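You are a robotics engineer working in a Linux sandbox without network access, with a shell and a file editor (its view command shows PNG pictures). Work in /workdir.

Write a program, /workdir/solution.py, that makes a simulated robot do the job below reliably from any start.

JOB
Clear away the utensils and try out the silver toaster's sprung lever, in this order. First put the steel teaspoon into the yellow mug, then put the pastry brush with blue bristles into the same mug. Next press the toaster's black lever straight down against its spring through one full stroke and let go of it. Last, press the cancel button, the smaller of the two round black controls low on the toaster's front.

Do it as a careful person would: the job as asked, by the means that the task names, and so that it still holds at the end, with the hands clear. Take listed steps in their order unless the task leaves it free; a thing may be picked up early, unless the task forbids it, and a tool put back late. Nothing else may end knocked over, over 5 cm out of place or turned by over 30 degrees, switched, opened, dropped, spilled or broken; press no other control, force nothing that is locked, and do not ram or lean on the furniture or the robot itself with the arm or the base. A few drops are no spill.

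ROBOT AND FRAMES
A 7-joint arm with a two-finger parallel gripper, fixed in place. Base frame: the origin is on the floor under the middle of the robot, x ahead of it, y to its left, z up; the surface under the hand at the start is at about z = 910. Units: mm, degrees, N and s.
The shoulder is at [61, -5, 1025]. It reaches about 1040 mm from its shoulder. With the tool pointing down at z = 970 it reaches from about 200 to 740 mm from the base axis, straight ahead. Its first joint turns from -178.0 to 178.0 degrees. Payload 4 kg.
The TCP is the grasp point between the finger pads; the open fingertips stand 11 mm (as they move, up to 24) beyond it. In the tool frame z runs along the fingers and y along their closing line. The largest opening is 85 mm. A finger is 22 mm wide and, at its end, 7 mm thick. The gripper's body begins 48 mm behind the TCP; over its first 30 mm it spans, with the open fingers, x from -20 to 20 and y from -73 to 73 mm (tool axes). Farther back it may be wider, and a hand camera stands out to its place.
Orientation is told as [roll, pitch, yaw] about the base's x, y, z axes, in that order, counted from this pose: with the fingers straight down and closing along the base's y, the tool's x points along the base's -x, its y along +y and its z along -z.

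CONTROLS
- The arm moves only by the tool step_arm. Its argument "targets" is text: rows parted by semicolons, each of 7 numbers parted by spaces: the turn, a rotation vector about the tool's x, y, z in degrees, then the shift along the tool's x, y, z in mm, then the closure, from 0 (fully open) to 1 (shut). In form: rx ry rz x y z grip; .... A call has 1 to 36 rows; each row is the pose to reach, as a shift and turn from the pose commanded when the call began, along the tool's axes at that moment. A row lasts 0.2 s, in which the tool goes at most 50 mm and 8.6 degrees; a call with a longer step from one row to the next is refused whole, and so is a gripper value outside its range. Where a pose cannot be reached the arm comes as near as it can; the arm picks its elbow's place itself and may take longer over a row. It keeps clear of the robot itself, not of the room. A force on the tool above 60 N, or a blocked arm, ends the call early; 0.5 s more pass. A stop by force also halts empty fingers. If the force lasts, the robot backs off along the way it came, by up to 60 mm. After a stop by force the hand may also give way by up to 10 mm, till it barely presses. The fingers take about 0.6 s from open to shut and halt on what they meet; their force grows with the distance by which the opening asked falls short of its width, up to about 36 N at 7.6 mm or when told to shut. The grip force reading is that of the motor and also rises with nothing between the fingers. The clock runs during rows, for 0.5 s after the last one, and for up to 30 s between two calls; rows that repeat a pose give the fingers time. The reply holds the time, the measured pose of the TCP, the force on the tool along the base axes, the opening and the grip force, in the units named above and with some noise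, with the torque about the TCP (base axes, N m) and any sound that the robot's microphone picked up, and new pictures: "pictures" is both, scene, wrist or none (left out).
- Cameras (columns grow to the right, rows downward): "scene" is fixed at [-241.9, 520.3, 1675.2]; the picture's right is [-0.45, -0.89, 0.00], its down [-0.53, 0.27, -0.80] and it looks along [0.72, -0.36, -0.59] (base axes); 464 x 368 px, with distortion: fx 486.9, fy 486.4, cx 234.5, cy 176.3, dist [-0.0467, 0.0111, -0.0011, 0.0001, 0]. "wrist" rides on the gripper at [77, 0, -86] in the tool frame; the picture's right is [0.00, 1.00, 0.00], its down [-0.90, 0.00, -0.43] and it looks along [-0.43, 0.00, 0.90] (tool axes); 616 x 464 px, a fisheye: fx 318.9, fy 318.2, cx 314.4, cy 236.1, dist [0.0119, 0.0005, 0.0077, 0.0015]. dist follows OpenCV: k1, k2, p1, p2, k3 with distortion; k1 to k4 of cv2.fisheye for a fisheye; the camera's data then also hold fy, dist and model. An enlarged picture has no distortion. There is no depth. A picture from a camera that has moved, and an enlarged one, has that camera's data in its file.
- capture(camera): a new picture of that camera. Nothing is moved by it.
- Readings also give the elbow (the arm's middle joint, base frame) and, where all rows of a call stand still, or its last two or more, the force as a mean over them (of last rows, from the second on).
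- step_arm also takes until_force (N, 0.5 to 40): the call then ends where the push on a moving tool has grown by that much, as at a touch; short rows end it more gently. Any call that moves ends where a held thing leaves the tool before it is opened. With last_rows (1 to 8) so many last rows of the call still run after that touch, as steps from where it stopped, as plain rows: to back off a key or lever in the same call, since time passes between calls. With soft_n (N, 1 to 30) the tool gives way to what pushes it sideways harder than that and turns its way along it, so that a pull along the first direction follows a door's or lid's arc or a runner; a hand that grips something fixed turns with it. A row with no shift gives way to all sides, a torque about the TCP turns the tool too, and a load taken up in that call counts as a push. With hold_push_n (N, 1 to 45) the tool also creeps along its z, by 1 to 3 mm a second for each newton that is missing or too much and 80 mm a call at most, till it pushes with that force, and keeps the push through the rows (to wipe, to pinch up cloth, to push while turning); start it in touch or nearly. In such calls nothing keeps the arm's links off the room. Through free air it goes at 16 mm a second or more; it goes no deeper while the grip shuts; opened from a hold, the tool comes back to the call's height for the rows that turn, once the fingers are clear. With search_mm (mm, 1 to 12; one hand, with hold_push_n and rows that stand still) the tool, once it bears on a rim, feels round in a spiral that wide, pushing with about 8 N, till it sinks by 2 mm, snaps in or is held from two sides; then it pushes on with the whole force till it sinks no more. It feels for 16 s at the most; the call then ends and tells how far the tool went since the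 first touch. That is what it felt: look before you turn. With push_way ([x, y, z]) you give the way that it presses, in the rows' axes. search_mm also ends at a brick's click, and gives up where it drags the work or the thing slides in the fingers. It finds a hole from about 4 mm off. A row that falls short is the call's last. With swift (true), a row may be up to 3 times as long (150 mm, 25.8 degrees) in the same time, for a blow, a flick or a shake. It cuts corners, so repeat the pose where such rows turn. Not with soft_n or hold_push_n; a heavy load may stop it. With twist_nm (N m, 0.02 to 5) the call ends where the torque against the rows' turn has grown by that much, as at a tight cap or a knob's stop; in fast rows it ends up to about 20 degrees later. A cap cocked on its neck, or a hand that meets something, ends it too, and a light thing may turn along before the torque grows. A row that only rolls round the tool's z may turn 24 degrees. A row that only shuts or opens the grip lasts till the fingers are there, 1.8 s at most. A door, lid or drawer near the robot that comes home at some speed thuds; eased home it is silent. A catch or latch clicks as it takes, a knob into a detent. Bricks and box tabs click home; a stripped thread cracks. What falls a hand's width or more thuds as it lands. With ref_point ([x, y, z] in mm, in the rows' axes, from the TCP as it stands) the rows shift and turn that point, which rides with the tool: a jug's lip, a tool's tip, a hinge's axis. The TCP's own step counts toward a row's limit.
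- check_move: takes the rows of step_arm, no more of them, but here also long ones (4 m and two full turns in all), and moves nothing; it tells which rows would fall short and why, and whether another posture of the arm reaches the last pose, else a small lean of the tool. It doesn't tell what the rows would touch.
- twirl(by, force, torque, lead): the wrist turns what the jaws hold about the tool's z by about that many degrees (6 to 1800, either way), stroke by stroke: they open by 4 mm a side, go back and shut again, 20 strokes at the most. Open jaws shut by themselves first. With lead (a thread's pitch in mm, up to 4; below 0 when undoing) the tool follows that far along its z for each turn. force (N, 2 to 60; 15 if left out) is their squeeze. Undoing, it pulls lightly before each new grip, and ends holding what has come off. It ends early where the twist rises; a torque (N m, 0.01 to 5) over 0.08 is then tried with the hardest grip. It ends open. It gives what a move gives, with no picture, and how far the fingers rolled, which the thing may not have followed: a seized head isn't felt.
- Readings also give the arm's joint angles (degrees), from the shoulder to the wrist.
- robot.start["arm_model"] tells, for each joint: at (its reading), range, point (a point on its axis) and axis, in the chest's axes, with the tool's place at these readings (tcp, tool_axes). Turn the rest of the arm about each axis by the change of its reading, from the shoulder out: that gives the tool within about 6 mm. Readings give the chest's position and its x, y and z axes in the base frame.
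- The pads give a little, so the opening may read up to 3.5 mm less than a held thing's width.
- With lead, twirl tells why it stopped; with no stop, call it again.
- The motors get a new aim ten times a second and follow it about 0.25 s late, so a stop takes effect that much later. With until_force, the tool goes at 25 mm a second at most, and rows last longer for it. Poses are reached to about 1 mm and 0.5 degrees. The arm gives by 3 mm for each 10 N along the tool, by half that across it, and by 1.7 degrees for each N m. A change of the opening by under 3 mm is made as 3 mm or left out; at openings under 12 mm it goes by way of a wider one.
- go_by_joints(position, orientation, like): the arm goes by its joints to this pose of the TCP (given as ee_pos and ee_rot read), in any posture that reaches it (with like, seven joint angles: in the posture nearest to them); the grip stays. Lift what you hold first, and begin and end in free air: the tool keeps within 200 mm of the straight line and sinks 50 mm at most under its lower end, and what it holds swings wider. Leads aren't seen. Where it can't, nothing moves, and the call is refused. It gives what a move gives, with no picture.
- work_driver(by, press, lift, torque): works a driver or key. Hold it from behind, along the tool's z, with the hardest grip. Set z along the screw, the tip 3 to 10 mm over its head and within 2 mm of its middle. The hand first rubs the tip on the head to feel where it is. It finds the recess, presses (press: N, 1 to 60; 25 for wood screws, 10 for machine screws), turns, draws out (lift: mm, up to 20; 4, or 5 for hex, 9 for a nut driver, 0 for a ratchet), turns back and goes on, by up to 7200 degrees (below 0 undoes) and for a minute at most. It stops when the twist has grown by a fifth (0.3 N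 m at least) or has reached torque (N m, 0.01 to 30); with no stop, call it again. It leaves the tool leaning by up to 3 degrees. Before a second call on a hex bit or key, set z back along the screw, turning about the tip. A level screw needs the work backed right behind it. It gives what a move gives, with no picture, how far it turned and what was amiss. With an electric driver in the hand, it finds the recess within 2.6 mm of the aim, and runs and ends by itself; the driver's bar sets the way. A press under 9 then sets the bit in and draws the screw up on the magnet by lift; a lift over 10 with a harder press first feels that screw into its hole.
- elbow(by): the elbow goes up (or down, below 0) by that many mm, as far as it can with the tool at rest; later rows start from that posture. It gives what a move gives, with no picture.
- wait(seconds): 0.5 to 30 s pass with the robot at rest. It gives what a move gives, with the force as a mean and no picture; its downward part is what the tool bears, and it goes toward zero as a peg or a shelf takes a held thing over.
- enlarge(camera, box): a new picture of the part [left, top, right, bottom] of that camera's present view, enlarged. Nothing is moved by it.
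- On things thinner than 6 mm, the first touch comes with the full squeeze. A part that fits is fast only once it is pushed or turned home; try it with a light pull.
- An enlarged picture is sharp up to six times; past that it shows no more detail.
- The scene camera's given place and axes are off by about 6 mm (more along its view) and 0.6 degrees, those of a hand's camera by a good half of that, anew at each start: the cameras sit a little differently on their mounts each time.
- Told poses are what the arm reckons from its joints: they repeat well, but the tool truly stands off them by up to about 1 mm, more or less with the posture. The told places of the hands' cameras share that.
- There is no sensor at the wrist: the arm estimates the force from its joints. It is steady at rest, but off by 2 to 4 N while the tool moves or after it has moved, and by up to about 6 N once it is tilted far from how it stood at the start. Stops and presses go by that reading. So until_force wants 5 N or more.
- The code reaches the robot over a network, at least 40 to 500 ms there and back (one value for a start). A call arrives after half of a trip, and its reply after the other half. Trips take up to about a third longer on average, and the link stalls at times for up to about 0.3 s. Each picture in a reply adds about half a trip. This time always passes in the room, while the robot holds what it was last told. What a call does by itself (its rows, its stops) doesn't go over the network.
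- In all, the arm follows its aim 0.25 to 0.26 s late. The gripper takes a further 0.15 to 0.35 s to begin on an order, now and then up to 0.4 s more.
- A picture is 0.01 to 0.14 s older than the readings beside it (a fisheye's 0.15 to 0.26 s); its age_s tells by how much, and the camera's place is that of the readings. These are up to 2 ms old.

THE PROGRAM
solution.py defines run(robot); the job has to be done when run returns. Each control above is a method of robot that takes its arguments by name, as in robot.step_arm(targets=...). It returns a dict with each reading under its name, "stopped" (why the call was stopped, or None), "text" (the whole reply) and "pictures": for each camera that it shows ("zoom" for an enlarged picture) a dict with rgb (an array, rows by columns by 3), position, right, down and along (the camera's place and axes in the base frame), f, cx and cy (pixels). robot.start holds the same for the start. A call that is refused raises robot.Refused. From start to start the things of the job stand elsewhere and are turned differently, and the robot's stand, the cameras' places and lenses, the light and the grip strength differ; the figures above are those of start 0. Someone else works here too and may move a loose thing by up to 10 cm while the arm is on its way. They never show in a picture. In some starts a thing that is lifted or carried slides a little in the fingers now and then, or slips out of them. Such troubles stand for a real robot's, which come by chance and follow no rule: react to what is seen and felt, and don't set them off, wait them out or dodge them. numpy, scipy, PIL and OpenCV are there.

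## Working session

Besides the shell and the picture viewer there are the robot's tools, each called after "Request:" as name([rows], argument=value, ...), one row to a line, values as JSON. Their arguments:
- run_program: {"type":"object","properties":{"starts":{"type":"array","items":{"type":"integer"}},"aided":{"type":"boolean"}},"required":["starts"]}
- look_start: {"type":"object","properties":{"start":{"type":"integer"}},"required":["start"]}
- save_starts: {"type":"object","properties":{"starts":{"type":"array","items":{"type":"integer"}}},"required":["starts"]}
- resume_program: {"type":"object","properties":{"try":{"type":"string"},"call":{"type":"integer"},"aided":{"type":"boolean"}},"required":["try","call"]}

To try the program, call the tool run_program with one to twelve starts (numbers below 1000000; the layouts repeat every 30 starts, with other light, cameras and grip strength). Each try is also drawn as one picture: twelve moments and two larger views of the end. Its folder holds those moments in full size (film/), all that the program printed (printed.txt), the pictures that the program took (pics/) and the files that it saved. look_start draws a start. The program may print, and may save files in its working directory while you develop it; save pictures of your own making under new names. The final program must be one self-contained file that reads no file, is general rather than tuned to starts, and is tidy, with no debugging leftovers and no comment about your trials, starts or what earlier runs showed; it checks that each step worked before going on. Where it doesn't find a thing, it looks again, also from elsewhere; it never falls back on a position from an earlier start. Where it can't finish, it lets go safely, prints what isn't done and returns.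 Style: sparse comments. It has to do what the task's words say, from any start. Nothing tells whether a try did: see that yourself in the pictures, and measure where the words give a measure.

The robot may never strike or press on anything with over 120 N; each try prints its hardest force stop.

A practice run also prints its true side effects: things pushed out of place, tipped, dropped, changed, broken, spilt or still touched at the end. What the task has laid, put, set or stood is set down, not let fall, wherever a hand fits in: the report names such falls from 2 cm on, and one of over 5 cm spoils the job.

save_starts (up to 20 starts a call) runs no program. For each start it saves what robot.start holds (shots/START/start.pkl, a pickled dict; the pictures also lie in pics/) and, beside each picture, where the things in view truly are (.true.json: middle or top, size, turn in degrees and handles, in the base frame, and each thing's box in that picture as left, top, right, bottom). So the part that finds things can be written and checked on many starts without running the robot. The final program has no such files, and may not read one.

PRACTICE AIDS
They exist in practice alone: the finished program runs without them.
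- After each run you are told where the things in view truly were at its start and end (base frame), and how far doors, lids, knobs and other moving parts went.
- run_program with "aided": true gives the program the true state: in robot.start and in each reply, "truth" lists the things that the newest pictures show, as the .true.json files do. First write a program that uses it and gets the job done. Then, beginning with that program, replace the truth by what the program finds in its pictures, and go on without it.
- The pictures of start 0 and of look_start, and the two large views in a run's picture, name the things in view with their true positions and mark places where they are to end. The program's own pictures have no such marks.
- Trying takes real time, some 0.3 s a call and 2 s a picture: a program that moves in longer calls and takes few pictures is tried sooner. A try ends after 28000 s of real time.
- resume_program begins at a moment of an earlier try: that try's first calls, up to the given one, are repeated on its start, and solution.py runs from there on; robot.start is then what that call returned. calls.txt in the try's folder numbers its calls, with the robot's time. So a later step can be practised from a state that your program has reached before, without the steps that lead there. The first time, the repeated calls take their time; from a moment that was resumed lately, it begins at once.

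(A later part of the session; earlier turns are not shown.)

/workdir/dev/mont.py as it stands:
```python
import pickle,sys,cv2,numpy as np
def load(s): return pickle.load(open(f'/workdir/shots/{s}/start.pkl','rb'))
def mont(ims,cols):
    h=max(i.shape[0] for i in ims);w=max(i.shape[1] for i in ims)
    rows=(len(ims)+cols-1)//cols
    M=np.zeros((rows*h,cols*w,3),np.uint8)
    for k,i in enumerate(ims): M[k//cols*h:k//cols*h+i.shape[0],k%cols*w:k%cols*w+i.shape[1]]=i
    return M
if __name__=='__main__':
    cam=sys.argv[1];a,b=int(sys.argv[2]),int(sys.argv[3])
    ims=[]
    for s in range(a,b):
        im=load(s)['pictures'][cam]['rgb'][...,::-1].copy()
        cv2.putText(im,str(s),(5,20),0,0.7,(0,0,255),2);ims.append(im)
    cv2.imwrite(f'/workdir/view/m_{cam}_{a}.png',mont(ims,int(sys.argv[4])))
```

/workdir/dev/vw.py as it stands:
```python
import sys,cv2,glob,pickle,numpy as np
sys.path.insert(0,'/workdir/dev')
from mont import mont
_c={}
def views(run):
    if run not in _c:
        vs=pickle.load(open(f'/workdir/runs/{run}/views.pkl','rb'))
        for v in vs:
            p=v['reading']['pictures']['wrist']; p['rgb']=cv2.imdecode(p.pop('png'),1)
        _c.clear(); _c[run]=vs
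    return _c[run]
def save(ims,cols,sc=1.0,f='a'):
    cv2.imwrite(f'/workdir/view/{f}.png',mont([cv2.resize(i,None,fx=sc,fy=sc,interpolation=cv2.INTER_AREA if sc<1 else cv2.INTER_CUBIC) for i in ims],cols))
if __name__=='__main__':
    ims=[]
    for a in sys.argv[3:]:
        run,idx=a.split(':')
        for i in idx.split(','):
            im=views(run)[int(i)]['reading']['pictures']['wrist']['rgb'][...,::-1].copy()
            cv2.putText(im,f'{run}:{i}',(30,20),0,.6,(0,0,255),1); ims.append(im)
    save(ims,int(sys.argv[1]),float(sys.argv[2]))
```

Request:
run_program(starts=[35,53,57,30,32,33,34,37,38,39], aided=true)

```text
start 35: the program ran to its end; ended at 247 s after 118 calls; force stops 0; side effects: none; picture: runs/021_start35/film.png
truly, at the start (base frame, mm): teaspoon middle [492.0, 604.0, 917.0], turned 16.0 degrees; mug middle [239.0, 159.0, 957.0], turned 170.0 degrees; pastry brush middle [520.0, 300.0, 1105.0], turned 0.0 degrees; toaster lever middle [521.0, 300.0, 1036.0], slid to -0.0 (shut 0.0, open 76.0); toaster cancel button middle [415.0, 330.0, 948.0], slid to -0.0 (shut 0.0, open 2.0); toaster browning dial middle [412.0, 270.0, 948.0], turned to 100.0 degrees (shut 0.0, open 250.0); toaster middle [552.0, 300.0, 1005.0], turned -90.0 degrees; toaster plug middle [788.0, 120.0, 1080.0], turned -90.0 degrees
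truly, at the end (base frame, mm): teaspoon middle [249.0, 177.0, 981.0], turned -67.0 degrees; mug middle [239.0, 159.0, 957.0], turned 170.0 degrees; pastry brush middle [251.0, 181.0, 1010.0], turned -76.0 degrees; toaster lever middle [521.0, 300.0, 1036.0], slid to -0.0 (shut 0.0, open 76.0); toaster cancel button middle [415.0, 330.0, 948.0], slid to -0.0 (shut 0.0, open 2.0); toaster browning dial middle [412.0, 270.0, 948.0], turned to 100.0 degrees (shut 0.0, open 250.0); toaster middle [552.0, 300.0, 1005.0], turned -90.0 degrees
truly, parts that move: toaster lever slides from 0 (shut) to 76 (open) mm: -0 at the start, -0 to 75.6 on the way, -0 at the end; toaster cancel button slides from 0 (shut) to 2 (open) mm: -0 at the start, -0 to 1.9 on the way, -0 at the end; toaster browning dial turns from 0 (shut) to 250 (open) degrees: 100 at the start, 100 to 100 on the way, 100 at the end; kettle lid turns from 0 (shut) to 82 (open) degrees: -0 at the start, -0 to -0 on the way, -0 at the end; kettle switch turns from 0 (shut) to 14 (open) degrees: 0 at the start, 0 to 0 on the way, 0 at the end; egg box lid turns from 0 (shut) to 150 (open) degrees: -0 at the start, -0 to -0 on the way, -0 at the end

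start 53: the program ran to its end; ended at 247 s after 107 calls; force stops 0; side effects: none; picture: runs/021_start53/film.png
truly, at the start (base frame, mm): teaspoon middle [294.0, 488.0, 917.0], turned 32.0 degrees; mug middle [257.0, 168.0, 957.0], turned -53.0 degrees; pastry brush middle [520.0, 250.0, 1105.0], turned 0.0 degrees; toaster lever middle [521.0, 250.0, 1036.0], slid to -0.0 (shut 0.0, open 76.0); toaster browning dial middle [412.0, 220.0, 948.0], turned to 100.0 degrees (shut 0.0, open 250.0)
truly, at the end (base frame, mm): mug middle [257.0, 168.0, 957.0], turned -53.0 degrees; pastry brush middle [241.0, 206.0, 1011.0], turned -79.0 degrees; toaster lever middle [521.0, 250.0, 1036.0], slid to -0.0 (shut 0.0, open 76.0); toaster cancel button middle [415.0, 280.0, 948.0], slid to -0.0 (shut 0.0, open 2.0); toaster browning dial middle [412.0, 220.0, 948.0], turned to 100.0 degrees (shut 0.0, open 250.0); toaster middle [552.0, 250.0, 1005.0], turned -90.0 degrees
truly, parts that move: toaster lever slides from 0 (shut) to 76 (open) mm: -0 at the start, -0 to 75.6 on the way, -0 at the end; toaster browning dial turns from 0 (shut) to 250 (open) degrees: 100 at the start, 100 to 100 on the way, 100 at the end; toaster cancel button slides from 0 (shut) to 2 (open) mm: -0 at the start, -0 to 2 on the way, -0 at the end; kettle lid turns from 0 (shut) to 82 (open) degrees: -0 at the start, -0 to -0 on the way, -0 at the end; kettle switch turns from 0 (shut) to 14 (open) degrees: 0 at the start, 0 to 0 on the way, 0 at the end

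start 57: the program ran to its end; ended at 328 s after 128 calls; force stops 0; side effects: none; picture: runs/021_start57/film.png
truly, at the start (base frame, mm): teaspoon middle [269.0, 306.0, 917.0], turned -61.0 degrees; mug middle [235.0, 20.0, 957.0], turned 117.0 degrees; pastry brush middle [520.0, 200.0, 1105.0], turned 0.0 degrees; toaster lever middle [521.0, 200.0, 1036.0], slid to -0.0 (shut 0.0, open 76.0); toaster cancel button middle [415.0, 230.0, 948.0], slid to -0.0 (shut 0.0, open 2.0); toaster browning dial middle [412.0, 170.0, 948.0], turned to 100.0 degrees (shut 0.0, open 250.0); toaster middle [552.0, 200.0, 1005.0], turned -90.0 degrees; kettle lid middle [558.0, -286.0, 1125.0], turned to -0.0 degrees (shut 0.0, open 82.0); toaster plug middle [788.0, 20.0, 1080.0], turned -90.0 degrees; kettle middle [562.0, -313.0, 1024.0], turned -80.0 degrees
truly, at the end (base frame, mm): teaspoon middle [253.0, 27.0, 982.0], turned -115.0 degrees; mug middle [235.0, 20.0, 957.0], turned 117.0 degrees; pastry brush middle [256.0, 29.0, 1011.0], turned -119.0 degrees; toaster lever middle [521.0, 200.0, 1036.0], slid to -0.0 (shut 0.0, open 76.0); toaster cancel button middle [415.0, 230.0, 948.0], slid to -0.0 (shut 0.0, open 2.0); toaster browning dial middle [412.0, 170.0, 948.0], turned to 100.0 degrees (shut 0.0, open 250.0); toaster middle [552.0, 200.0, 1005.0], turned -90.0 degrees
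truly, parts that move: toaster lever slides from 0 (shut) to 76 (open) mm: -0 at the start, -0 to 75.7 on the way, -0 at the end; toaster cancel button slides from 0 (shut) to 2 (open) mm: -0 at the start, -0 to 2 on the way, -0 at the end; toaster browning dial turns from 0 (shut) to 250 (open) degrees: 100 at the start, 100 to 100 on the way, 100 at the end; kettle lid turns from 0 (shut) to 82 (open) degrees: -0 at the start, -0 to -0 on the way, -0 at the end; kettle switch turns from 0 (shut) to 14 (open) degrees: 0 at the start, 0 to 0 on the way, 0 at the end

start 30: the program ran to its end; ended at 280 s after 106 calls; force stops 0; side effects: none; picture: runs/021_start30/film.png
truly, at the start (base frame, mm): teaspoon middle [446.0, 427.0, 917.0], turned 135.0 degrees; mug middle [339.0, -28.0, 957.0], turned -1.0 degrees; pastry brush middle [570.0, 250.0, 1105.0], turned 0.0 degrees; toaster lever middle [571.0, 250.0, 1036.0], slid to -0.0 (shut 0.0, open 76.0); toaster cancel button middle [465.0, 280.0, 948.0], slid to -0.0 (shut 0.0, open 2.0); toaster browning dial middle [462.0, 220.0, 948.0], turned to 100.0 degrees (shut 0.0, open 250.0); kettle lid middle [608.0, -236.0, 1125.0], turned to -0.0 degrees (shut 0.0, open 82.0); toaster middle [602.0, 250.0, 1005.0], turned -90.0 degrees; kettle middle [612.0, -263.0, 1024.0], turned -80.0 degrees
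truly, at the end (base frame, mm): teaspoon middle [331.0, -47.0, 981.0], turned 107.0 degrees; mug middle [339.0, -28.0, 957.0], turned -1.0 degrees; pastry brush middle [336.0, -50.0, 1010.0], turned 118.0 degrees; toaster lever middle [571.0, 250.0, 1036.0], slid to -0.0 (shut 0.0, open 76.0); toaster cancel button middle [465.0, 280.0, 948.0], slid to -0.0 (shut 0.0, open 2.0); toaster browning dial middle [462.0, 220.0, 948.0], turned to 100.0 degrees (shut 0.0, open 250.0); toaster middle [602.0, 250.0, 1005.0], turned -90.0 degrees
truly, parts that move: toaster lever slides from 0 (shut) to 76 (open) mm: -0 at the start, -0 to 75.6 on the way, -0 at the end; toaster cancel button slides from 0 (shut) to 2 (open) mm: -0 at the start, -0 to 1.9 on the way, -0 at the end; toaster browning dial turns from 0 (shut) to 250 (open) degrees: 100 at the start, 100 to 100 on the way, 100 at the end; kettle lid turns from 0 (shut) to 82 (open) degrees: -0 at the start, -0 to -0 on the way, -0 at the end; kettle switch turns from 0 (shut) to 14 (open) degrees: 0 at the start, 0 to 0 on the way, 0 at the end

start 32: the program ran to its end; ended at 635 s after 297 calls; force stops 0; side effects: none; picture: runs/021_start32/film.png
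truly, at the start (base frame, mm): teaspoon middle [402.0, 478.0, 917.0], turned -1.0 degrees; mug middle [646.0, 40.0, 957.0], turned -87.0 degrees; pastry brush middle [570.0, 250.0, 1105.0], turned 0.0 degrees; toaster lever middle [571.0, 250.0, 1036.0], slid to -0.0 (shut 0.0, open 76.0); toaster browning dial middle [462.0, 220.0, 948.0], turned to 100.0 degrees (shut 0.0, open 250.0); kettle lid middle [608.0, -236.0, 1125.0], turned to -0.0 degrees (shut 0.0, open 82.0); toaster middle [602.0, 250.0, 1005.0], turned -90.0 degrees; kettle middle [612.0, -263.0, 1024.0], turned -80.0 degrees
truly, at the end (base frame, mm): teaspoon middle [663.0, 70.0, 981.0], turned -143.0 degrees; mug middle [646.0, 40.0, 957.0], turned -87.0 degrees; pastry brush middle [663.0, 83.0, 1010.0], turned -135.0 degrees; toaster lever middle [570.0, 249.0, 1036.0], slid to -0.0 (shut 0.0, open 76.0); toaster cancel button middle [465.0, 280.0, 948.0], slid to -0.0 (shut 0.0, open 2.0); toaster browning dial middle [460.0, 221.0, 948.0], turned to 100.0 degrees (shut 0.0, open 250.0); toaster middle [601.0, 248.0, 1005.0], turned -91.0 degrees
truly, parts that move: toaster lever slides from 0 (shut) to 76 (open) mm: -0 at the start, -0 to 75.6 on the way, -0 at the end; toaster browning dial turns from 0 (shut) to 250 (open) degrees: 100 at the start, 100 to 100 on the way, 100 at the end; kettle lid turns from 0 (shut) to 82 (open) degrees: -0 at the start, -0 to -0 on the way, -0 at the end; kettle switch turns from 0 (shut) to 14 (open) degrees: 0 at the start, 0 to 0 on the way, 0 at the end; toaster cancel button slides from 0 (shut) to 2 (open) mm: -0 at the start, -0 to 2 on the way, -0 at the end

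start 33: the program ran to its end; ended at 252 s after 111 calls; force stops 0; side effects: none; picture: runs/021_start33/film.png
truly, at the start (base frame, mm): teaspoon middle [213.0, 366.0, 917.0], turned -73.0 degrees; mug middle [365.0, -113.0, 957.0], turned -109.0 degrees; pastry brush middle [520.0, 300.0, 1105.0], turned 0.0 degrees; toaster lever middle [521.0, 300.0, 1036.0], slid to -0.0 (shut 0.0, open 76.0); toaster cancel button middle [415.0, 330.0, 948.0], slid to -0.0 (shut 0.0, open 2.0); toaster browning dial middle [412.0, 270.0, 948.0], turned to 100.0 degrees (shut 0.0, open 250.0); toaster middle [552.0, 300.0, 1005.0], turned -90.0 degrees
truly, at the end (base frame, mm): mug middle [365.0, -113.0, 957.0], turned -109.0 degrees; pastry brush middle [380.0, -121.0, 1010.0], turned 109.0 degrees; toaster lever middle [521.0, 300.0, 1036.0], slid to -0.0 (shut 0.0, open 76.0); toaster cancel button middle [415.0, 330.0, 948.0], slid to -0.0 (shut 0.0, open 2.0); toaster browning dial middle [412.0, 270.0, 948.0], turned to 100.0 degrees (shut 0.0, open 250.0); toaster middle [552.0, 300.0, 1005.0], turned -90.0 degrees
truly, parts that move: toaster lever slides from 0 (shut) to 76 (open) mm: -0 at the start, -0 to 75.6 on the way, -0 at the end; toaster cancel button slides from 0 (shut) to 2 (open) mm: -0 at the start, -0 to 1.9 on the way, -0 at the end; toaster browning dial turns from 0 (shut) to 250 (open) degrees: 100 at the start, 100 to 100 on the way, 100 at the end; kettle lid turns from 0 (shut) to 82 (open) degrees: -0 at the start, -0 to -0 on the way, -0 at the end; kettle switch turns from 0 (shut) to 14 (open) degrees: 0 at the start, 0 to 0 on the way, 0 at the end; egg box lid turns from 0 (shut) to 150 (open)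 degrees: -0 at the start, -0 to -0 on the way, -0 at the end

start 34: the program ran to its end; ended at 338 s after 140 calls; force stops 0; side effects: none; picture: runs/021_start34/film.png
truly, at the start (base frame, mm): teaspoon middle [478.0, 469.0, 917.0], turned -18.0 degrees; mug middle [260.0, -3.0, 957.0], turned 163.0 degrees; pastry brush middle [520.0, 200.0, 1105.0], turned 0.0 degrees; toaster lever middle [521.0, 200.0, 1036.0], slid to -0.0 (shut 0.0, open 76.0); toaster cancel button middle [415.0, 230.0, 948.0], slid to -0.0 (shut 0.0, open 2.0); kettle lid middle [558.0, -286.0, 1125.0], turned to -0.0 degrees (shut 0.0, open 82.0); kettle middle [562.0, -313.0, 1024.0], turned -80.0 degrees; toaster browning dial middle [412.0, 170.0, 948.0], turned to 100.0 degrees (shut 0.0, open 250.0); kettle switch middle [471.0, -354.0, 948.0], turned to 0.0 degrees (shut 0.0, open 14.0); kettle base middle [557.0, -282.0, 921.0], turned -80.0 degrees; toaster middle [552.0, 200.0, 1005.0], turned -90.0 degrees
truly, at the end (base frame, mm): teaspoon middle [282.0, -27.0, 980.0], turned 104.0 degrees; mug middle [260.0, -3.0, 957.0], turned 162.0 degrees; pastry brush middle [291.0, -27.0, 1012.0], turned 121.0 degrees; toaster lever middle [521.0, 200.0, 1036.0], slid to -0.0 (shut 0.0, open 76.0); toaster cancel button middle [415.0, 230.0, 948.0], slid to -0.0 (shut 0.0, open 2.0); toaster browning dial middle [412.0, 170.0, 948.0], turned to 100.0 degrees (shut 0.0, open 250.0); toaster middle [552.0, 200.0, 1005.0], turned -90.0 degrees
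truly, parts that move: toaster lever slides from 0 (shut) to 76 (open) mm: -0 at the start, -0 to 75.7 on the way, -0 at the end; toaster cancel button slides from 0 (shut) to 2 (open) mm: -0 at the start, -0 to 2 on the way, -0 at the end; kettle lid turns from 0 (shut) to 82 (open) degrees: -0 at the start, -0 to -0 on the way, -0 at the end; toaster browning dial turns from 0 (shut) to 250 (open) degrees: 100 at the start, 100 to 100 on the way, 100 at the end; kettle switch turns from 0 (shut) to 14 (open) degrees: 0 at the start, 0 to 0 on the way, 0 at the end

start 37: the program ran to its end; ended at 258 s after 120 calls; force stops 0; side effects: none; picture: runs/021_start37/film.png
truly, at the start (base frame, mm): teaspoon middle [689.0, 478.0, 917.0], turned -22.0 degrees; mug middle [376.0, -136.0, 957.0], turned 154.0 degrees; pastry brush middle [620.0, 250.0, 1105.0], turned 0.0 degrees; toaster lever middle [621.0, 250.0, 1036.0], slid to -0.0 (shut 0.0, open 76.0); toaster cancel button middle [515.0, 280.0, 948.0], slid to -0.0 (shut 0.0, open 2.0); kettle lid middle [658.0, -236.0, 1125.0], turned to -0.0 degrees (shut 0.0, open 82.0); toaster browning dial middle [512.0, 220.0, 948.0], turned to 100.0 degrees (shut 0.0, open 250.0)
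truly, at the end (base frame, mm): teaspoon middle [446.0, -134.0, 917.0], turned 95.0 degrees; mug middle [376.0, -136.0, 957.0], turned 154.0 degrees; pastry brush middle [416.0, -124.0, 1008.0], turned -140.0 degrees; toaster lever middle [621.0, 250.0, 1036.0], slid to -0.0 (shut 0.0, open 76.0); toaster cancel button middle [515.0, 280.0, 948.0], slid to -0.0 (shut 0.0, open 2.0); toaster browning dial middle [512.0, 220.0, 948.0], turned to 100.0 degrees (shut 0.0, open 250.0); toaster middle [652.0, 250.0, 1005.0], turned -90.0 degrees
truly, parts that move: toaster lever slides from 0 (shut) to 76 (open) mm: -0 at the start, -0 to 75.6 on the way, -0 at the end; toaster cancel button slides from 0 (shut) to 2 (open) mm: -0 at the start, -0 to 1.7 on the way, -0 at the end; kettle lid turns from 0 (shut) to 82 (open) degrees: -0 at the start, -0 to -0 on the way, -0 at the end; toaster browning dial turns from 0 (shut) to 250 (open) degrees: 100 at the start, 100 to 100 on the way, 100 at the end; kettle switch turns from 0 (shut) to 14 (open) degrees: 0 at the start, 0 to 0 on the way, 0 at the end

start 38: the program ran to its end; ended at 322 s after 149 calls; force stops 0; side effects: none; picture: runs/021_start38/film.png
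truly, at the start (base frame, mm): teaspoon middle [340.0, 283.0, 917.0], turned -98.0 degrees; mug middle [383.0, -171.0, 957.0], turned -106.0 degrees; pastry brush middle [620.0, 300.0, 1105.0], turned 0.0 degrees; toaster lever middle [621.0, 300.0, 1036.0], slid to -0.0 (shut 0.0, open 76.0); toaster cancel button middle [515.0, 330.0, 948.0], slid to -0.0 (shut 0.0, open 2.0); toaster browning dial middle [512.0, 270.0, 948.0], turned to 100.0 degrees (shut 0.0, open 250.0); toaster middle [652.0, 300.0, 1005.0], turned -90.0 degrees
truly, at the end (base frame, mm): mug middle [383.0, -171.0, 957.0], turned -106.0 degrees; pastry brush middle [397.0, -177.0, 1012.0], turned 103.0 degrees; toaster lever middle [621.0, 300.0, 1036.0], slid to -0.0 (shut 0.0, open 76.0); toaster cancel button middle [515.0, 330.0, 948.0], slid to -0.0 (shut 0.0, open 2.0); toaster browning dial middle [512.0, 270.0, 948.0], turned to 100.0 degrees (shut 0.0, open 250.0); toaster middle [652.0, 300.0, 1005.0], turned -90.0 degrees
truly, parts that move: toaster lever slides from 0 (shut) to 76 (open) mm: -0 at the start, -0 to 75.7 on the way, -0 at the end; toaster cancel button slides from 0 (shut) to 2 (open) mm: -0 at the start, -0 to 1.5 on the way, -0 at the end; toaster browning dial turns from 0 (shut) to 250 (open) degrees: 100 at the start, 100 to 100 on the way, 100 at the end; kettle lid turns from 0 (shut) to 82 (open) degrees: -0 at the start, -0 to -0 on the way, -0 at the end; kettle switch turns from 0 (shut) to 14 (open) degrees: 0 at the start, 0 to 0 on the way, 0 at the end

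start 39: the program ran to its end; ended at 257 s after 114 calls; force stops 0; side effects: none; picture: runs/021_start39/film.png
truly, at the start (base frame, mm): teaspoon middle [309.0, 220.0, 917.0], turned 139.0 degrees; mug middle [499.0, 25.0, 957.0], turned -30.0 degrees; pastry brush middle [520.0, 250.0, 1105.0], turned 0.0 degrees; toaster lever middle [521.0, 250.0, 1036.0], slid to -0.0 (shut 0.0, open 76.0); toaster cancel button middle [415.0, 280.0, 948.0], slid to -0.0 (shut 0.0, open 2.0); toaster middle [552.0, 250.0, 1005.0], turned -90.0 degrees; toaster browning dial middle [412.0, 220.0, 948.0], turned to 100.0 degrees (shut 0.0, open 250.0); toaster plug middle [788.0, 70.0, 1080.0], turned -90.0 degrees; toaster cord middle [749.0, 126.0, 943.0]
truly, at the end (base frame, mm): teaspoon middle [497.0, 51.0, 981.0], turned -132.0 degrees; mug middle [499.0, 25.0, 957.0], turned -30.0 degrees; pastry brush middle [496.0, 60.0, 1010.0], turned -125.0 degrees; toaster lever middle [521.0, 250.0, 1036.0], slid to -0.0 (shut 0.0, open 76.0); toaster cancel button middle [415.0, 280.0, 948.0], slid to -0.0 (shut 0.0, open 2.0); toaster browning dial middle [412.0, 220.0, 948.0], turned to 100.0 degrees (shut 0.0, open 250.0); toaster middle [552.0, 250.0, 1005.0], turned -90.0 degrees
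truly, parts that move: toaster lever slides from 0 (shut) to 76 (open) mm: -0 at the start, -0 to 75.6 on the way, -0 at the end; toaster cancel button slides from 0 (shut) to 2 (open) mm: -0 at the start, -0 to 2 on the way, -0 at the end; toaster browning dial turns from 0 (shut) to 250 (open) degrees: 100 at the start, 100 to 100 on the way, 100 at the end; kettle lid turns from 0 (shut) to 82 (open) degrees: -0 at the start, -0 to -0 on the way, -0 at the end; kettle switch turns from 0 (shut) to 14 (open) degrees: 0 at the start, 0 to 0 on the way, 0 at the end
```

```bash
cd /workdir/dev; python sm.py 021; grep -n -A32 "> put_in_mug" ../runs/021_start37/log.txt | cut -c1-230 | head -60
```

```text
021_start30 cpu5  S l.61 l.53  PICK h106t9o-13 mX.36 l.59 l.71 w=2.9 h.60  MUG h.69 h.69  SRCH  IN s.55  PICK:b h132t25 l.70 l.63 w=16.4 h.61  MUG h.60 h.59  SRCH  IN s.59  LEV w=0.0 mX.30 t2.71 t5.09 mX.30 t2.91  CAN mX.31 t2.69  W 
021_start32 cpu5  S l.56 l.52  PICK h106t25 l.72 l.75 w=8.4 !the_held_thing_left_the_tool  REC  SRCH l.63  PICK h106t25 l.65 l.69 w=8.4 !the_held_thing_left_the_tool  REC  SRCH l.63  PICK h106t25 l.66 l.59  PICK h106t25 l.74 l.69 w=8.4 h.66  MUG h.54 h.56  SRCH  IN s.62  PICK:b h132t25 l.67 l.62 w=16.3 h.58  MUG h.63 mX.33  FIND_MUG_AGAIN !_commanded_pose_is_now_the_m !_commanded_pose_is_now_the_m !_commanded_pose_is_now_the_m  REC  SRCH  IN sX.06 l.51  PICK:b h152t25 l.80 mX.30 l.82 w=17.3 h.60  MUG h.66 mX.28  FIND_MUG_AGAIN mX.21 !the_arm_fell_short !the_arm_fell_short !the_arm_fell_short  REC  MUG h.62 mX.31  FIND_MUG_AGAIN !the_arm_fell_short !the_arm_fell_short !the_arm_fell_short  REC  SRCH  IN sX.03 l.66  PICK:b h182t25b7o-13 mX.35 l.90 l.79 w=18.5 h.66  MUG h.74 mX.32  FIND_MUG_AGAIN mX.21 !the_held_thing_left_the_tool !the_held_thing_left_the_tool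 !the_held_thing_left_the_tool  REC  SRCH  IN sX.05 l.72  PICK:b h132t2 l.87 mX.42 l.65 w=16.8 h.48  MUG h.52 mX.30  FIND_MUG_AGAIN mX.23  MUG h.53 mX.31  FIND_MUG_AGAIN mX.21  MUG h.52 h.51 mX.29  SRCH  IN s.65  LEV w=0.0 t2.84 t5.24 t2.88  CAN t2.80  W 
021_start33 cpu6  S l.51 l.60  PICK h106t25o7 l.64 l.66 w=8.4 h.62  MUG h.55 h.59  SRCH  IN s.54  PICK:b h132t25 l.67 l.63  PICK:b h132t25 l.77 l.70 w=16.4 h.60  MUG h.59 h.53  SRCH  IN s.60  LEV w=0.0 mX.47 t2.79 t5.21 mX.50 t2.87  CAN mX.50 t2.79  W 
021_start34 cpu5  S l.56 l.65  PICK h106t25 l.65 l.71 w=8.5 h.59  MUG h.64 h.65  SRCH  IN s.60  PICK:b h132t25 l.72 l.67 w=16.3 h.60  MUG h.56 h.52 mX.21  MUG h.56 mX.29  FIND_MUG_AGAIN  MUG h.58 h.54 mX.21  MUG h.60 mX.33  FIND_MUG_AGAIN  MUG h.58 h.56  SRCH  IN s.53  LEV w=0.0 mX.34 t2.82 t5.17 mX.35 t2.99  CAN mX.34 t2.77  W 
021_start35 cpu6  S l.55 l.63  PICK h106t25 l.66 l.62 w=8.5 h.61  MUG h.64 h.69  SRCH  IN s.58  PICK:b h132t25 l.73 l.65 w=16.7 !the_held_thing_left_the_tool  REC  SRCH mX.25 l.63  PICK:b h132t25 l.77 l.66 w=16.3 h.61  MUG h.62 h.62  SRCH  IN s.76  LEV w=0.0 mX.31 t2.66 t4.86 mX.34 t2.77  CAN mX.35 t2.65  W 
021_start37 cpu6  S l.56 l.59  PICK h116t33o-13 l.67 l.81 w=9.3 h.61  MUG !the_held_thing_left_the_tool !the_held_thing_left_the_tool  REC  SRCH mX.37 l.62  PICK h106t25 mX.45 l.57 mX.25 l.66 w=8.4 h.71  MUG !_commanded_pose_is_now_the_m !_commanded_pose_is_now_the_m  REC  SRCH  IN s.51  PICK:b h132t25 l.71 l.64 w=16.7 h.61  MUG h.60 h.61  SRCH  IN s.65  LEV w=0.0 mX.22 t2.79 t5.09 mX.22 t2.99  CAN mX.22 t2.74  W 
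021_start38 cpu6  S l.68 l.63  PICK h106t25 l.63 l.72  PICK h106t25 l.65 l.68 w=8.4 h.71  MUG !the_held_thing_left_the_tool !the_held_thing_left_the_tool  REC  SRCH l.64  PICK h106t25 l.64 l.68 w=8.4 !the_held_thing_left_the_tool  REC  SRCH l.55  PICK h106t25 mX.22 l.62 l.66 w=8.4 h.68  MUG h.55 h.58  SRCH  IN s.57  PICK:b h132t25 l.66 mX.45 l.59 w=16.5 h.61  MUG h.57 h.48  SRCH  IN s.57  LEV w=0.0 t2.76 t5.08 t2.89  CAN t2.69  W 
021_start39 cpu6  S l.60 l.50  PICK h106t25o13 l.62 l.66 w=8.4 h.60  MUG h.61 h.52  SRCH  IN s.64  PICK:b h132t25 l.63 l.68  PICK:b h132t25 l.77 l.74 w=16.8 h.56  MUG h.57 h.57  SRCH  IN s.74  LEV w=0.0 t2.62 t4.94 t2.75  CAN t2.65  W 
021_start53 cpu5  S l.53 l.52  PICK h106t25 l.68 l.69 w=8.5 h.57  MUG h.64 h.65  SRCH  IN  UNWIND s.58  PICK:b h132t25 l.63 l.56 w=16.6 h.61  MUG h.59 h.59  SRCH  IN s.70  LEV w=0.0 t2.46 t4.68 t2.53  CAN t2.49  W 
021_start57 cpu6  S l.61 l.69  PICK h106t17 l.72 l.56  PICK h106t17 l.56 l.64 w=8.6 !the_held_thing_left_the_tool  REC  SRCH mX.29 l.53  PICK h106t25 mX.47 l.61 mX.26 l.69 w=8.6 h.66  MUG h.66 h.69  SRCH  IN s.60  PICK:b h132t25 l.71 l.69 w=16.4 h.61  MUG h.62 h.64  SRCH  IN s.75  LEV w=0.0 t2.69 t4.89 mX.21 t2.89  CAN t2.76  W 
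33:> put_in_mug 
34-  reach raised Interrupted stopped in row 9: the held thing left the tool; the commanded pose is now the me
35-  put_in_mug raised Interrupted stopped in row 9: the held thing left the tool; the commanded pose is now the me
36-> recover 
37-  open_to 24.4 -> None t=93.8 [502.0, 52.1, 1213.3] [56, 10, 0] F=[0, 1, 1] w=24.8 q=[-18, 18, -32, 58, 3, 100, 44]   [0.0s]
38-> search teaspoon
39-  open_to 85.0 -> None t=97.0 [501.9, 52.3, 1243.6] [56, 10, 0] F=[-2, 0, 1] w=85.2 q=[-16, 20, -32, 49, 4, 107, 43]   [0.0s]
40-  reach  -> Plan(0.4 None) t=100.6 [487.7, 83.3, 1141.0] [10, 10, 0] F=[0, 0, 2] w=85.2 q=[-10, 11, -26, 79, 5, 81, -6]   [0.5s]
41-  look 11 views_around t=101.6 w=85.2 tea=[545.0, 16.0, 917.0],-11.0,18 mug=[376.0, -136.0, 957.0],154.0,0 pas=[620.0, 250.0, 1105.0],0.0,0
42-  find_mug 0.5 -> None q=0.37 [0.1s]
43-  find_lying teaspoon 0.5 -> Lie([612.2, 0.9, 915.0] yaw -12.0 z 0.00) q=0.62 [0.8s]
44-> pick_up teaspoon
45-  open_to 32.4 -> None t=104.7 [487.7, 83.2, 1141.0] [10, 10, 0] F=[-1, 1, 2] w=32.9 q=[-10, 11, -26, 79, 5, 81, -6]   [0.0s]
46-  reach  -> Plan(0.1 Grip(h106 t25 b0 o0)) t=107.7 [503.5, 23.7, 1027.1] [-12, 25, 0] F=[-2, 1, 2] w=32.9 q=[-9, 6, -20, 110, 17, 42, -33]   [0.5s]
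47-  open_to 32.4 -> None t=107.7 [503.5, 23.7, 1027.1] [-12, 25, 0] F=[-2, 1, 2] w=32.9 q=[-9, 6, -20, 110, 17, 42, -33]   [0.0s]
48-  look 12 confirm t=108.7 w=32.9 tea=[545.0, 16.0, 917.0],-11.0,18 mug=[376.0, -136.0, 957.0],154.0,0 pas=[620.0, 250.0, 1105.0],0.0,0
49-  find_mug 0.5 -> None q=0.45 [0.1s]
50-  find_lying teaspoon 0.5 -> Lie([616.2, 0.7, 915.0] yaw -11.3 z -0.00) q=0.57 [0.3s]
51-  look 13 confirm t=111.6 w=32.9 tea=[545.0, 16.0, 917.0],-11.0,18 mug=[376.0, -136.0, 957.0],154.0,0 pas=[620.0, 250.0, 1105.0],0.0,0
52-  find_mug 0.5 -> None q=0.25 [0.1s]
53-  find_lying teaspoon 0.5 -> Lie([614.0, 2.1, 915.0] yaw -11.4 z 0.00) q=0.66 [0.3s]
54-  feel 6 3.0 -> False t=114.3 [505.8, 23.5, 941.1] [-11, 25, 0] F=[0, 0, 2] w=32.9 q=[-4, 13, -15, 120, 29, 26, -45]   [0.0s]
55-  feel 5 1.0 -> True t=116.7 [506.0, 23.6, 935.8] [-12, 25, 0] F=[-1, 0, 3] w=32.9 q=[-3, 14, -14, 120, 30, 26, -47]  stopped in row 9: the force on the tool changed by [0.0s]
56-  open_to 0 -> None t=118.5 [506.2, 23.5, 936.7] [-12, 25, 0] F=[-1, 0, 4] w=8.4 q=[-3, 14, -14, 120, 30, 26, -47]   [0.0s]
57-  look 14 pick_up t=121.0 w=8.4 held c=[27.0, 0.0, 35.0] h=[10.0, -0.0, 26.0] tilt=18 z=[949.0, 972.0] mug=[376.0, -136.0, 957.0],154.0,0 pas=[620.0, 250.0, 1105.0],0.0,0
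58-  find_held  -> Lie([90.2, -1.3, 62.4] yaw -0.8 z 0.40) q=0.71 [0.1s]
59:> put_in_mug 
60-  reach raised Interrupted stopped in row 14: the held thing left the tool; the commanded pose is now the m
61-  put_in_mug raised Interrupted stopped in row 14: the held thing left the tool; the commanded pose is now the m
62-> recover 
63-  open_to 24.4 -> None t=132.9 [445.8, -162.6, 1113.1] [90, 0, 0] F=[-1, 0, 1] w=24.8 q=[-42, 16, -27, 77, 8, 88, 106]   [0.0s]
64-> search teaspoon
65-> stands_in_mug teaspoon 1
66-  look 15 stands_in_mug t=134.9 w=24.8 tea=[446.0, -134.0, 917.0],95.0,5 mug=[376.0, -136.0, 957.0],154.0,0 pas=[620.0, 250.0, 1105.0],0.0,0
67-  reach  -> Plan(0.8 None) t=141.0 [363.6, -111.5, 1167.4] [-50, 10, 0] F=[-1, 1, 2] w=24.8 q=[-31, -5, -14, 89, 4, 86, -33]   [0.4s]
68-  look 16 look_at t=142.0 w=24.8 tea=[446.0, -134.0, 917.0],95.0,5 mug=[376.0, -136.0, 957.0],154.0,0 pas=[620.0, 250.0, 1105.0],0.0,0
69-  find_mug 0.3 -> ([392.2, -143.4], 155.0) q=0.90 [0.1s]
70-  find_standing teaspoon -> Lie([-23.2, -17.5, 6.0] yaw -110.8 z -0.92) q=0.51 [0.3s]
71-> pick_up pastry brush
72-  open_to 41.4 -> None t=144.3 [363.8, -111.7, 1167.3] [-50, 10, 0] F=[-1, 1, 2] w=41.9 q=[-31, -5, -14, 89, 4, 87, -33]   [0.0s]
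73-  reach  -> Plan(0.0 Grip(h132 t25 b0 o0)) t=149.0 [584.4, 252.0, 1217.1] [0, 25, 0] F=[-1, 0, 2] w=41.9 q=[16, 26, -34, 50, 31, 88, -41]   [0.5s]
74-  open_to 41.4 -> None t=149.0 [584.4, 252.0, 1217.1] [0, 25, 0] F=[-1, 0, 2] w=41.9 q=[16, 26, -34, 50, 31, 88, -41]   [0.0s]
75-  look 17 confirm t=150.0 w=41.9 tea=[446.0, -134.0, 917.0],95.0,5 mug=[376.0, -136.0, 957.0],154.0,0 pas=[620.0, 250.0, 1105.0],0.0,0
76-  find_mug 0.5 -> ([387.3, -148.7], 60.0) q=0.61 [0.1s]
77-  find_lying pastry brush 0.5 -> Lie([721.5, 249.7, 1105.5] yaw -0.1 z 0.00) q=0.71 [0.5s]
78-  look 18 confirm t=153.1 w=41.9 tea=[446.0, -134.0, 917.0],95.0,5 mug=[376.0, -136.0, 957.0],154.0,0 pas=[620.0, 250.0, 1105.0],0.0,0
79-  find_mug 0.5 -> ([390.5, -143.4], 60.0) q=0.59 [0.1s]
80-  find_lying pastry brush 0.5 -> Lie([722.7, 249.6, 1105.5] yaw -0.2 z 0.00) q=0.64 [0.5s]
81-  feel 6 3.0 -> False t=156.0 [586.2, 249.8, 1131.2] [0, 25, 0] F=[0, 0, 2] w=41.9 q=[11, 25, -35, 69, 32, 73, -46]   [0.0s]
82-  feel 5 1.0 -> False t=157.4 [586.2, 250.1, 1128.6] [0, 25, 0] F=[-1, 0, 2] w=41.9 q=[12, 25, -35, 68, 32, 73, -47]   [0.0s]
83-  open_to 0 -> None t=159.4 [586.2, 250.0, 1128.5] [0, 25, 0] F=[-1, 0, 2] w=16.7 q=[12, 25, -35, 68, 32, 73, -47]   [0.0s]
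84-  look 19 pick_up t=161.8 w=16.7 tea=[446.0, -134.0, 917.0],95.0,5 mug=[376.0, -136.0, 957.0],154.0,0 held c=[22.0, -0.0, 35.0] h=[-14.0, -0.0, 19.0] tilt=1 z=[1143.0, 1156.0]
85-  find_held  -> Lie([114.1, -0.1, 74.4] yaw 0.0 z 0.40) q=0.61 [0.1s]
86:> put_in_mug 
87-  reach  -> Plan(0.2 (220, 0, 55)) t=171.2 [429.3, -184.1, 1169.1] [-140, 0, 0] F=[-2, 1, 1] w=16.7 q=[-25, 14, 2, 68, 0, 98, -113]   [0.9s]
88-  look 20 put_in_mug t=172.2 w=16.7 tea=[446.0, -134.0, 917.0],95.0,5 mug=[376.0, -136.0, 957.0],154.0,0 held c=[21.0, 1.0, 35.0] h=[-14.0, 0.0, 19.0] tilt=25 z=[1086.0, 1182.0]
89-  find_held  -> Lie([115.7, -1.1, 79.5] yaw -0.7 z 0.43) q=0.60 [0.1s]
90-  find_mug 0.3 -> ([392.1, -145.3], 150.0) q=0.57 [0.1s]
91-  look 21 put_in_mug t=176.5 w=16.7 tea=[446.0, -134.0, 917.0],95.0,5 mug=[376.0, -136.0, 957.0],154.0,0 held c=[22.0, -0.0, 35.0] h=[-14.0, 0.0, 20.0] tilt=80 z=[1081.0, 1286.0]
92-  find_held  -> Lie([115.0, -1.5, 80.1] yaw -0.8 z 0.43) q=0.61 [0.1s]
```

```bash
cd /workdir/dev; python vw.py 2 1.0 021_start37:15,16; grep -n "look\|find_mug\|raised" ../runs/021_start32/log.txt | sed -n '40,100p' | cut -c1-150
```

```text
105:  find_mug 0.3 -> ([645.6, 58.0], -85.0) q=0.87 [0.1s]
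111:  look 24 confirm t=209.2 w=41.3 tea=[661.0, 70.0, 980.0],-142.0,65 mug=[646.0, 40.0, 957.0],-87.0,0 pas=[570.0, 250.0, 1105.0],0.0,0
112:  find_mug 0.5 -> ([647.0, 56.1], -85.0) q=0.72 [0.1s]
114:  look 25 confirm t=212.7 w=41.3 tea=[661.0, 70.0, 980.0],-142.0,65 mug=[646.0, 40.0, 957.0],-87.0,0 pas=[570.0, 250.0, 1105.0],0.0,0
115:  find_mug 0.5 -> ([645.5, 55.9], -85.0) q=0.71 [0.1s]
120:  look 26 pick_up t=222.2 w=16.3 tea=[661.0, 70.0, 980.0],-142.0,65 mug=[646.0, 40.0, 957.0],-87.0,0 held c=[18.0, -0.0, 34.0] h=[-17.0, -0.0, 19.
124:  look 27 put_in_mug t=233.0 w=16.3 tea=[661.0, 70.0, 980.0],-142.0,65 mug=[646.0, 40.0, 957.0],-87.0,0 held c=[18.0, 1.0, 36.0] h=[-16.0, 1.0, 18
126:  find_mug 0.3 -> None q=0.33 [0.1s]
127:> find_mug_again 
129:  look 28 views_around t=243.4 w=16.3 tea=[661.0, 70.0, 980.0],-142.0,65 mug=[646.0, 40.0, 957.0],-87.0,0 held c=[17.0, -0.0, 36.0] h=[-16.0, -1.0
130:  find_mug 0.3 -> None q=0.18 [0.1s]
132:  look 29 views_around t=247.9 w=16.3 tea=[661.0, 70.0, 980.0],-142.0,65 mug=[646.0, 40.0, 957.0],-87.0,0 held c=[17.0, -0.0, 36.0] h=[-16.0, 0.0,
133:  find_mug 0.3 -> None q=0.12 [0.1s]
134:  reach raised Interrupted stopped in row 11: the held thing left the tool; the commanded pose is now the m
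135:  find_mug_again raised Interrupted stopped in row 11: the held thing left the tool; the commanded pose is now the m
136:  put_in_mug raised Interrupted stopped in row 11: the held thing left the tool; the commanded pose is now the m
141:  look 30 stands_in_mug t=257.8 w=34.1 tea=[661.0, 70.0, 980.0],-142.0,65 mug=[646.0, 40.0, 957.0],-87.0,0 pas=[499.0, 131.0, 916.0],6.0,0
143:  look 31 look_at t=262.2 w=34.1 tea=[661.0, 70.0, 980.0],-142.0,65 mug=[646.0, 40.0, 957.0],-87.0,0 pas=[499.0, 131.0, 916.0],6.0,0
144:  find_mug 0.3 -> ([645.5, 57.9], -85.0) q=0.86 [0.1s]
148:  look 32 views_around t=269.3 w=85.2 tea=[661.0, 70.0, 980.0],-142.0,65 mug=[646.0, 40.0, 957.0],-87.0,0 pas=[499.0, 131.0, 916.0],6.0,0
149:  find_mug 0.5 -> ([645.8, 58.1], -90.0) q=0.82 [0.2s]
155:  look 33 confirm t=280.3 w=41.3 tea=[661.0, 70.0, 980.0],-142.0,65 mug=[646.0, 40.0, 957.0],-87.0,0 pas=[499.0, 131.0, 916.0],6.0,0
156:  find_mug 0.5 -> ([645.5, 56.6], -85.0) q=0.52 [0.1s]
158:  look 34 confirm t=283.8 w=41.3 tea=[661.0, 70.0, 980.0],-142.0,65 mug=[646.0, 40.0, 957.0],-87.0,0 pas=[499.0, 131.0, 916.0],6.0,0
159:  find_mug 0.5 -> None q=0.30 [0.1s]
164:  look 35 pick_up t=294.2 w=17.3 tea=[661.0, 70.0, 980.0],-142.0,65 mug=[646.0, 40.0, 957.0],-87.0,0 held c=[39.0, -1.0, 41.0] h=[4.0, 0.0, 26.0] 
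168:  look 36 put_in_mug t=306.7 w=17.3 tea=[661.0, 70.0, 980.0],-142.0,65 mug=[646.0, 40.0, 957.0],-87.0,0 held c=[39.0, -0.0, 42.0] h=[4.0, -0.0, 26
170:  find_mug 0.3 -> None q=0.28 [0.1s]
171:> find_mug_again 
173:  look 37 views_around t=317.2 w=17.3 tea=[661.0, 70.0, 980.0],-142.0,65 mug=[646.0, 40.0, 957.0],-87.0,0 held c=[39.0, -1.0, 42.0] h=[4.0, 0.0, 2
174:  find_mug 0.3 -> None q=0.21 [0.1s]
176:  reach raised Interrupted the arm fell short
177:  find_mug_again raised Interrupted the arm fell short
178:  put_in_mug raised Interrupted the arm fell short
183:  look 38 put_in_mug t=335.4 w=17.3 tea=[661.0, 70.0, 980.0],-142.0,65 mug=[646.0, 40.0, 957.0],-87.0,0 held c=[26.0, -2.0, 45.0] h=[-6.0, -0.0, 2
185:  find_mug 0.3 -> None q=0.31 [0.1s]
186:> find_mug_again 
188:  look 39 views_around t=346.1 w=17.3 tea=[661.0, 70.0, 980.0],-142.0,65 mug=[646.0, 40.0, 957.0],-87.0,0 held c=[26.0, -2.0, 45.0] h=[-6.0, -0.0,
189:  find_mug 0.3 -> None q=0.20 [0.1s]
191:  look 40 views_around t=350.6 w=16.8 tea=[661.0, 70.0, 980.0],-142.0,65 mug=[646.0, 40.0, 957.0],-87.0,0 held c=[26.0, 0.0, 45.0] h=[-6.0, -0.0, 
192:  find_mug 0.3 -> None q=0.15 [0.1s]
194:  reach raised Interrupted the arm fell short
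195:  find_mug_again raised Interrupted the arm fell short
196:  put_in_mug raised Interrupted the arm fell short
201:  look 41 stands_in_mug t=360.6 w=32.9 tea=[661.0, 70.0, 980.0],-143.0,65 mug=[646.0, 40.0, 957.0],-87.0,0 pas=[495.0, 113.0, 915.0],-35.0,179
203:  look 42 look_at t=364.9 w=32.9 tea=[661.0, 70.0, 980.0],-143.0,65 mug=[646.0, 40.0, 957.0],-87.0,0 pas=[495.0, 113.0, 915.0],-35.0,179
204:  find_mug 0.3 -> ([645.7, 58.0], -85.0) q=0.87 [0.1s]
208:  look 43 views_around t=371.7 w=85.2 tea=[661.0, 70.0, 980.0],-143.0,65 mug=[646.0, 40.0, 957.0],-87.0,0 pas=[495.0, 113.0, 915.0],-35.0,179
209:  find_mug 0.5 -> ([645.9, 58.2], -90.0) q=0.81 [0.2s]
215:  look 44 confirm t=383.4 w=55.7 tea=[661.0, 70.0, 980.0],-143.0,65 mug=[646.0, 40.0, 957.0],-87.0,0 pas=[495.0, 113.0, 915.0],-35.0,179
216:  find_mug 0.5 -> None q=0.35 [0.1s]
218:  look 45 confirm t=386.9 w=55.7 tea=[661.0, 70.0, 980.0],-143.0,65 mug=[646.0, 40.0, 957.0],-87.0,0 pas=[495.0, 113.0, 915.0],-35.0,179
219:  find_mug 0.5 -> None q=0.09 [0.1s]
224:  look 46 pick_up t=398.2 w=18.5 tea=[661.0, 70.0, 980.0],-143.0,65 mug=[646.0, 40.0, 957.0],-87.0,0 held c=[62.0, -7.0, 70.0] h=[30.0, -4.0, 48.0
228:  look 47 put_in_mug t=409.5 w=18.5 tea=[661.0, 70.0, 980.0],-143.0,65 mug=[646.0, 40.0, 957.0],-87.0,0 held c=[62.0, -5.0, 71.0] h=[30.0, -3.0, 4
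230:  find_mug 0.3 -> None q=0.32 [0.1s]
231:> find_mug_again 
233:  look 48 views_around t=419.8 w=18.0 tea=[661.0, 70.0, 980.0],-143.0,65 mug=[646.0, 40.0, 957.0],-87.0,0 held c=[61.0, -6.0, 72.0] h=[29.0, -4.0,
234:  find_mug 0.3 -> None q=0.21 [0.1s]
235:  reach raised Interrupted stopped in row 8: the held thing left the tool; the commanded pose is now the me
236:  find_mug_again raised Interrupted stopped in row 8: the held thing left the tool; the commanded pose is now the me
```

View /workdir/view/a.png

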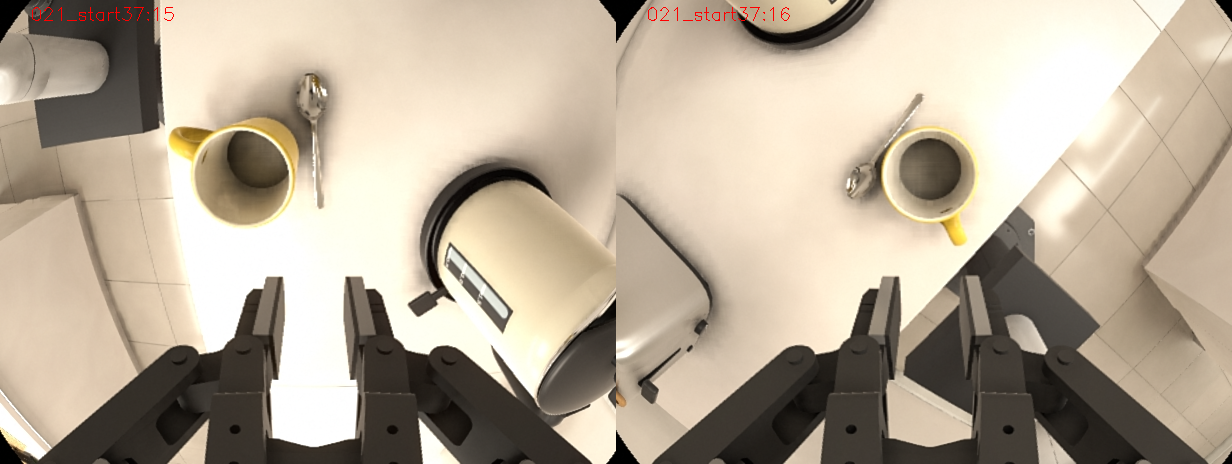

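```bash
cd /workdir/dev; grep -n "look\|find_mug" ../runs/021_start34/log.txt | grep -B1 "None q=0.[23]" | cut -c1-60 | head -12; python vw.py 3 0.8 021_start32:27,28,29,36,38,47
```

```text
76:  look 21 put_in_mug t=168.3 w=16.7 tea=[282.0, -26.0, 97
77:  find_mug 0.3 -> None q=0.21 [0.1s]
80:  look 22 put_in_mug t=178.2 w=16.7 tea=[282.0, -26.0, 97
82:  find_mug 0.3 -> None q=0.29 [0.1s]
--
95:  look 26 put_in_mug t=213.1 w=16.7 tea=[281.0, -26.0, 98
96:  find_mug 0.3 -> None q=0.21 [0.1s]
99:  look 27 put_in_mug t=222.2 w=16.7 tea=[282.0, -26.0, 97
101:  find_mug 0.3 -> None q=0.33 [0.1s]
--
129:  look 34 inspect_toaster t=292.6 w=0.0 tea=[282.0, -27.
130:  find_mug 0.5 -> None q=0.34 [0.1s]
```

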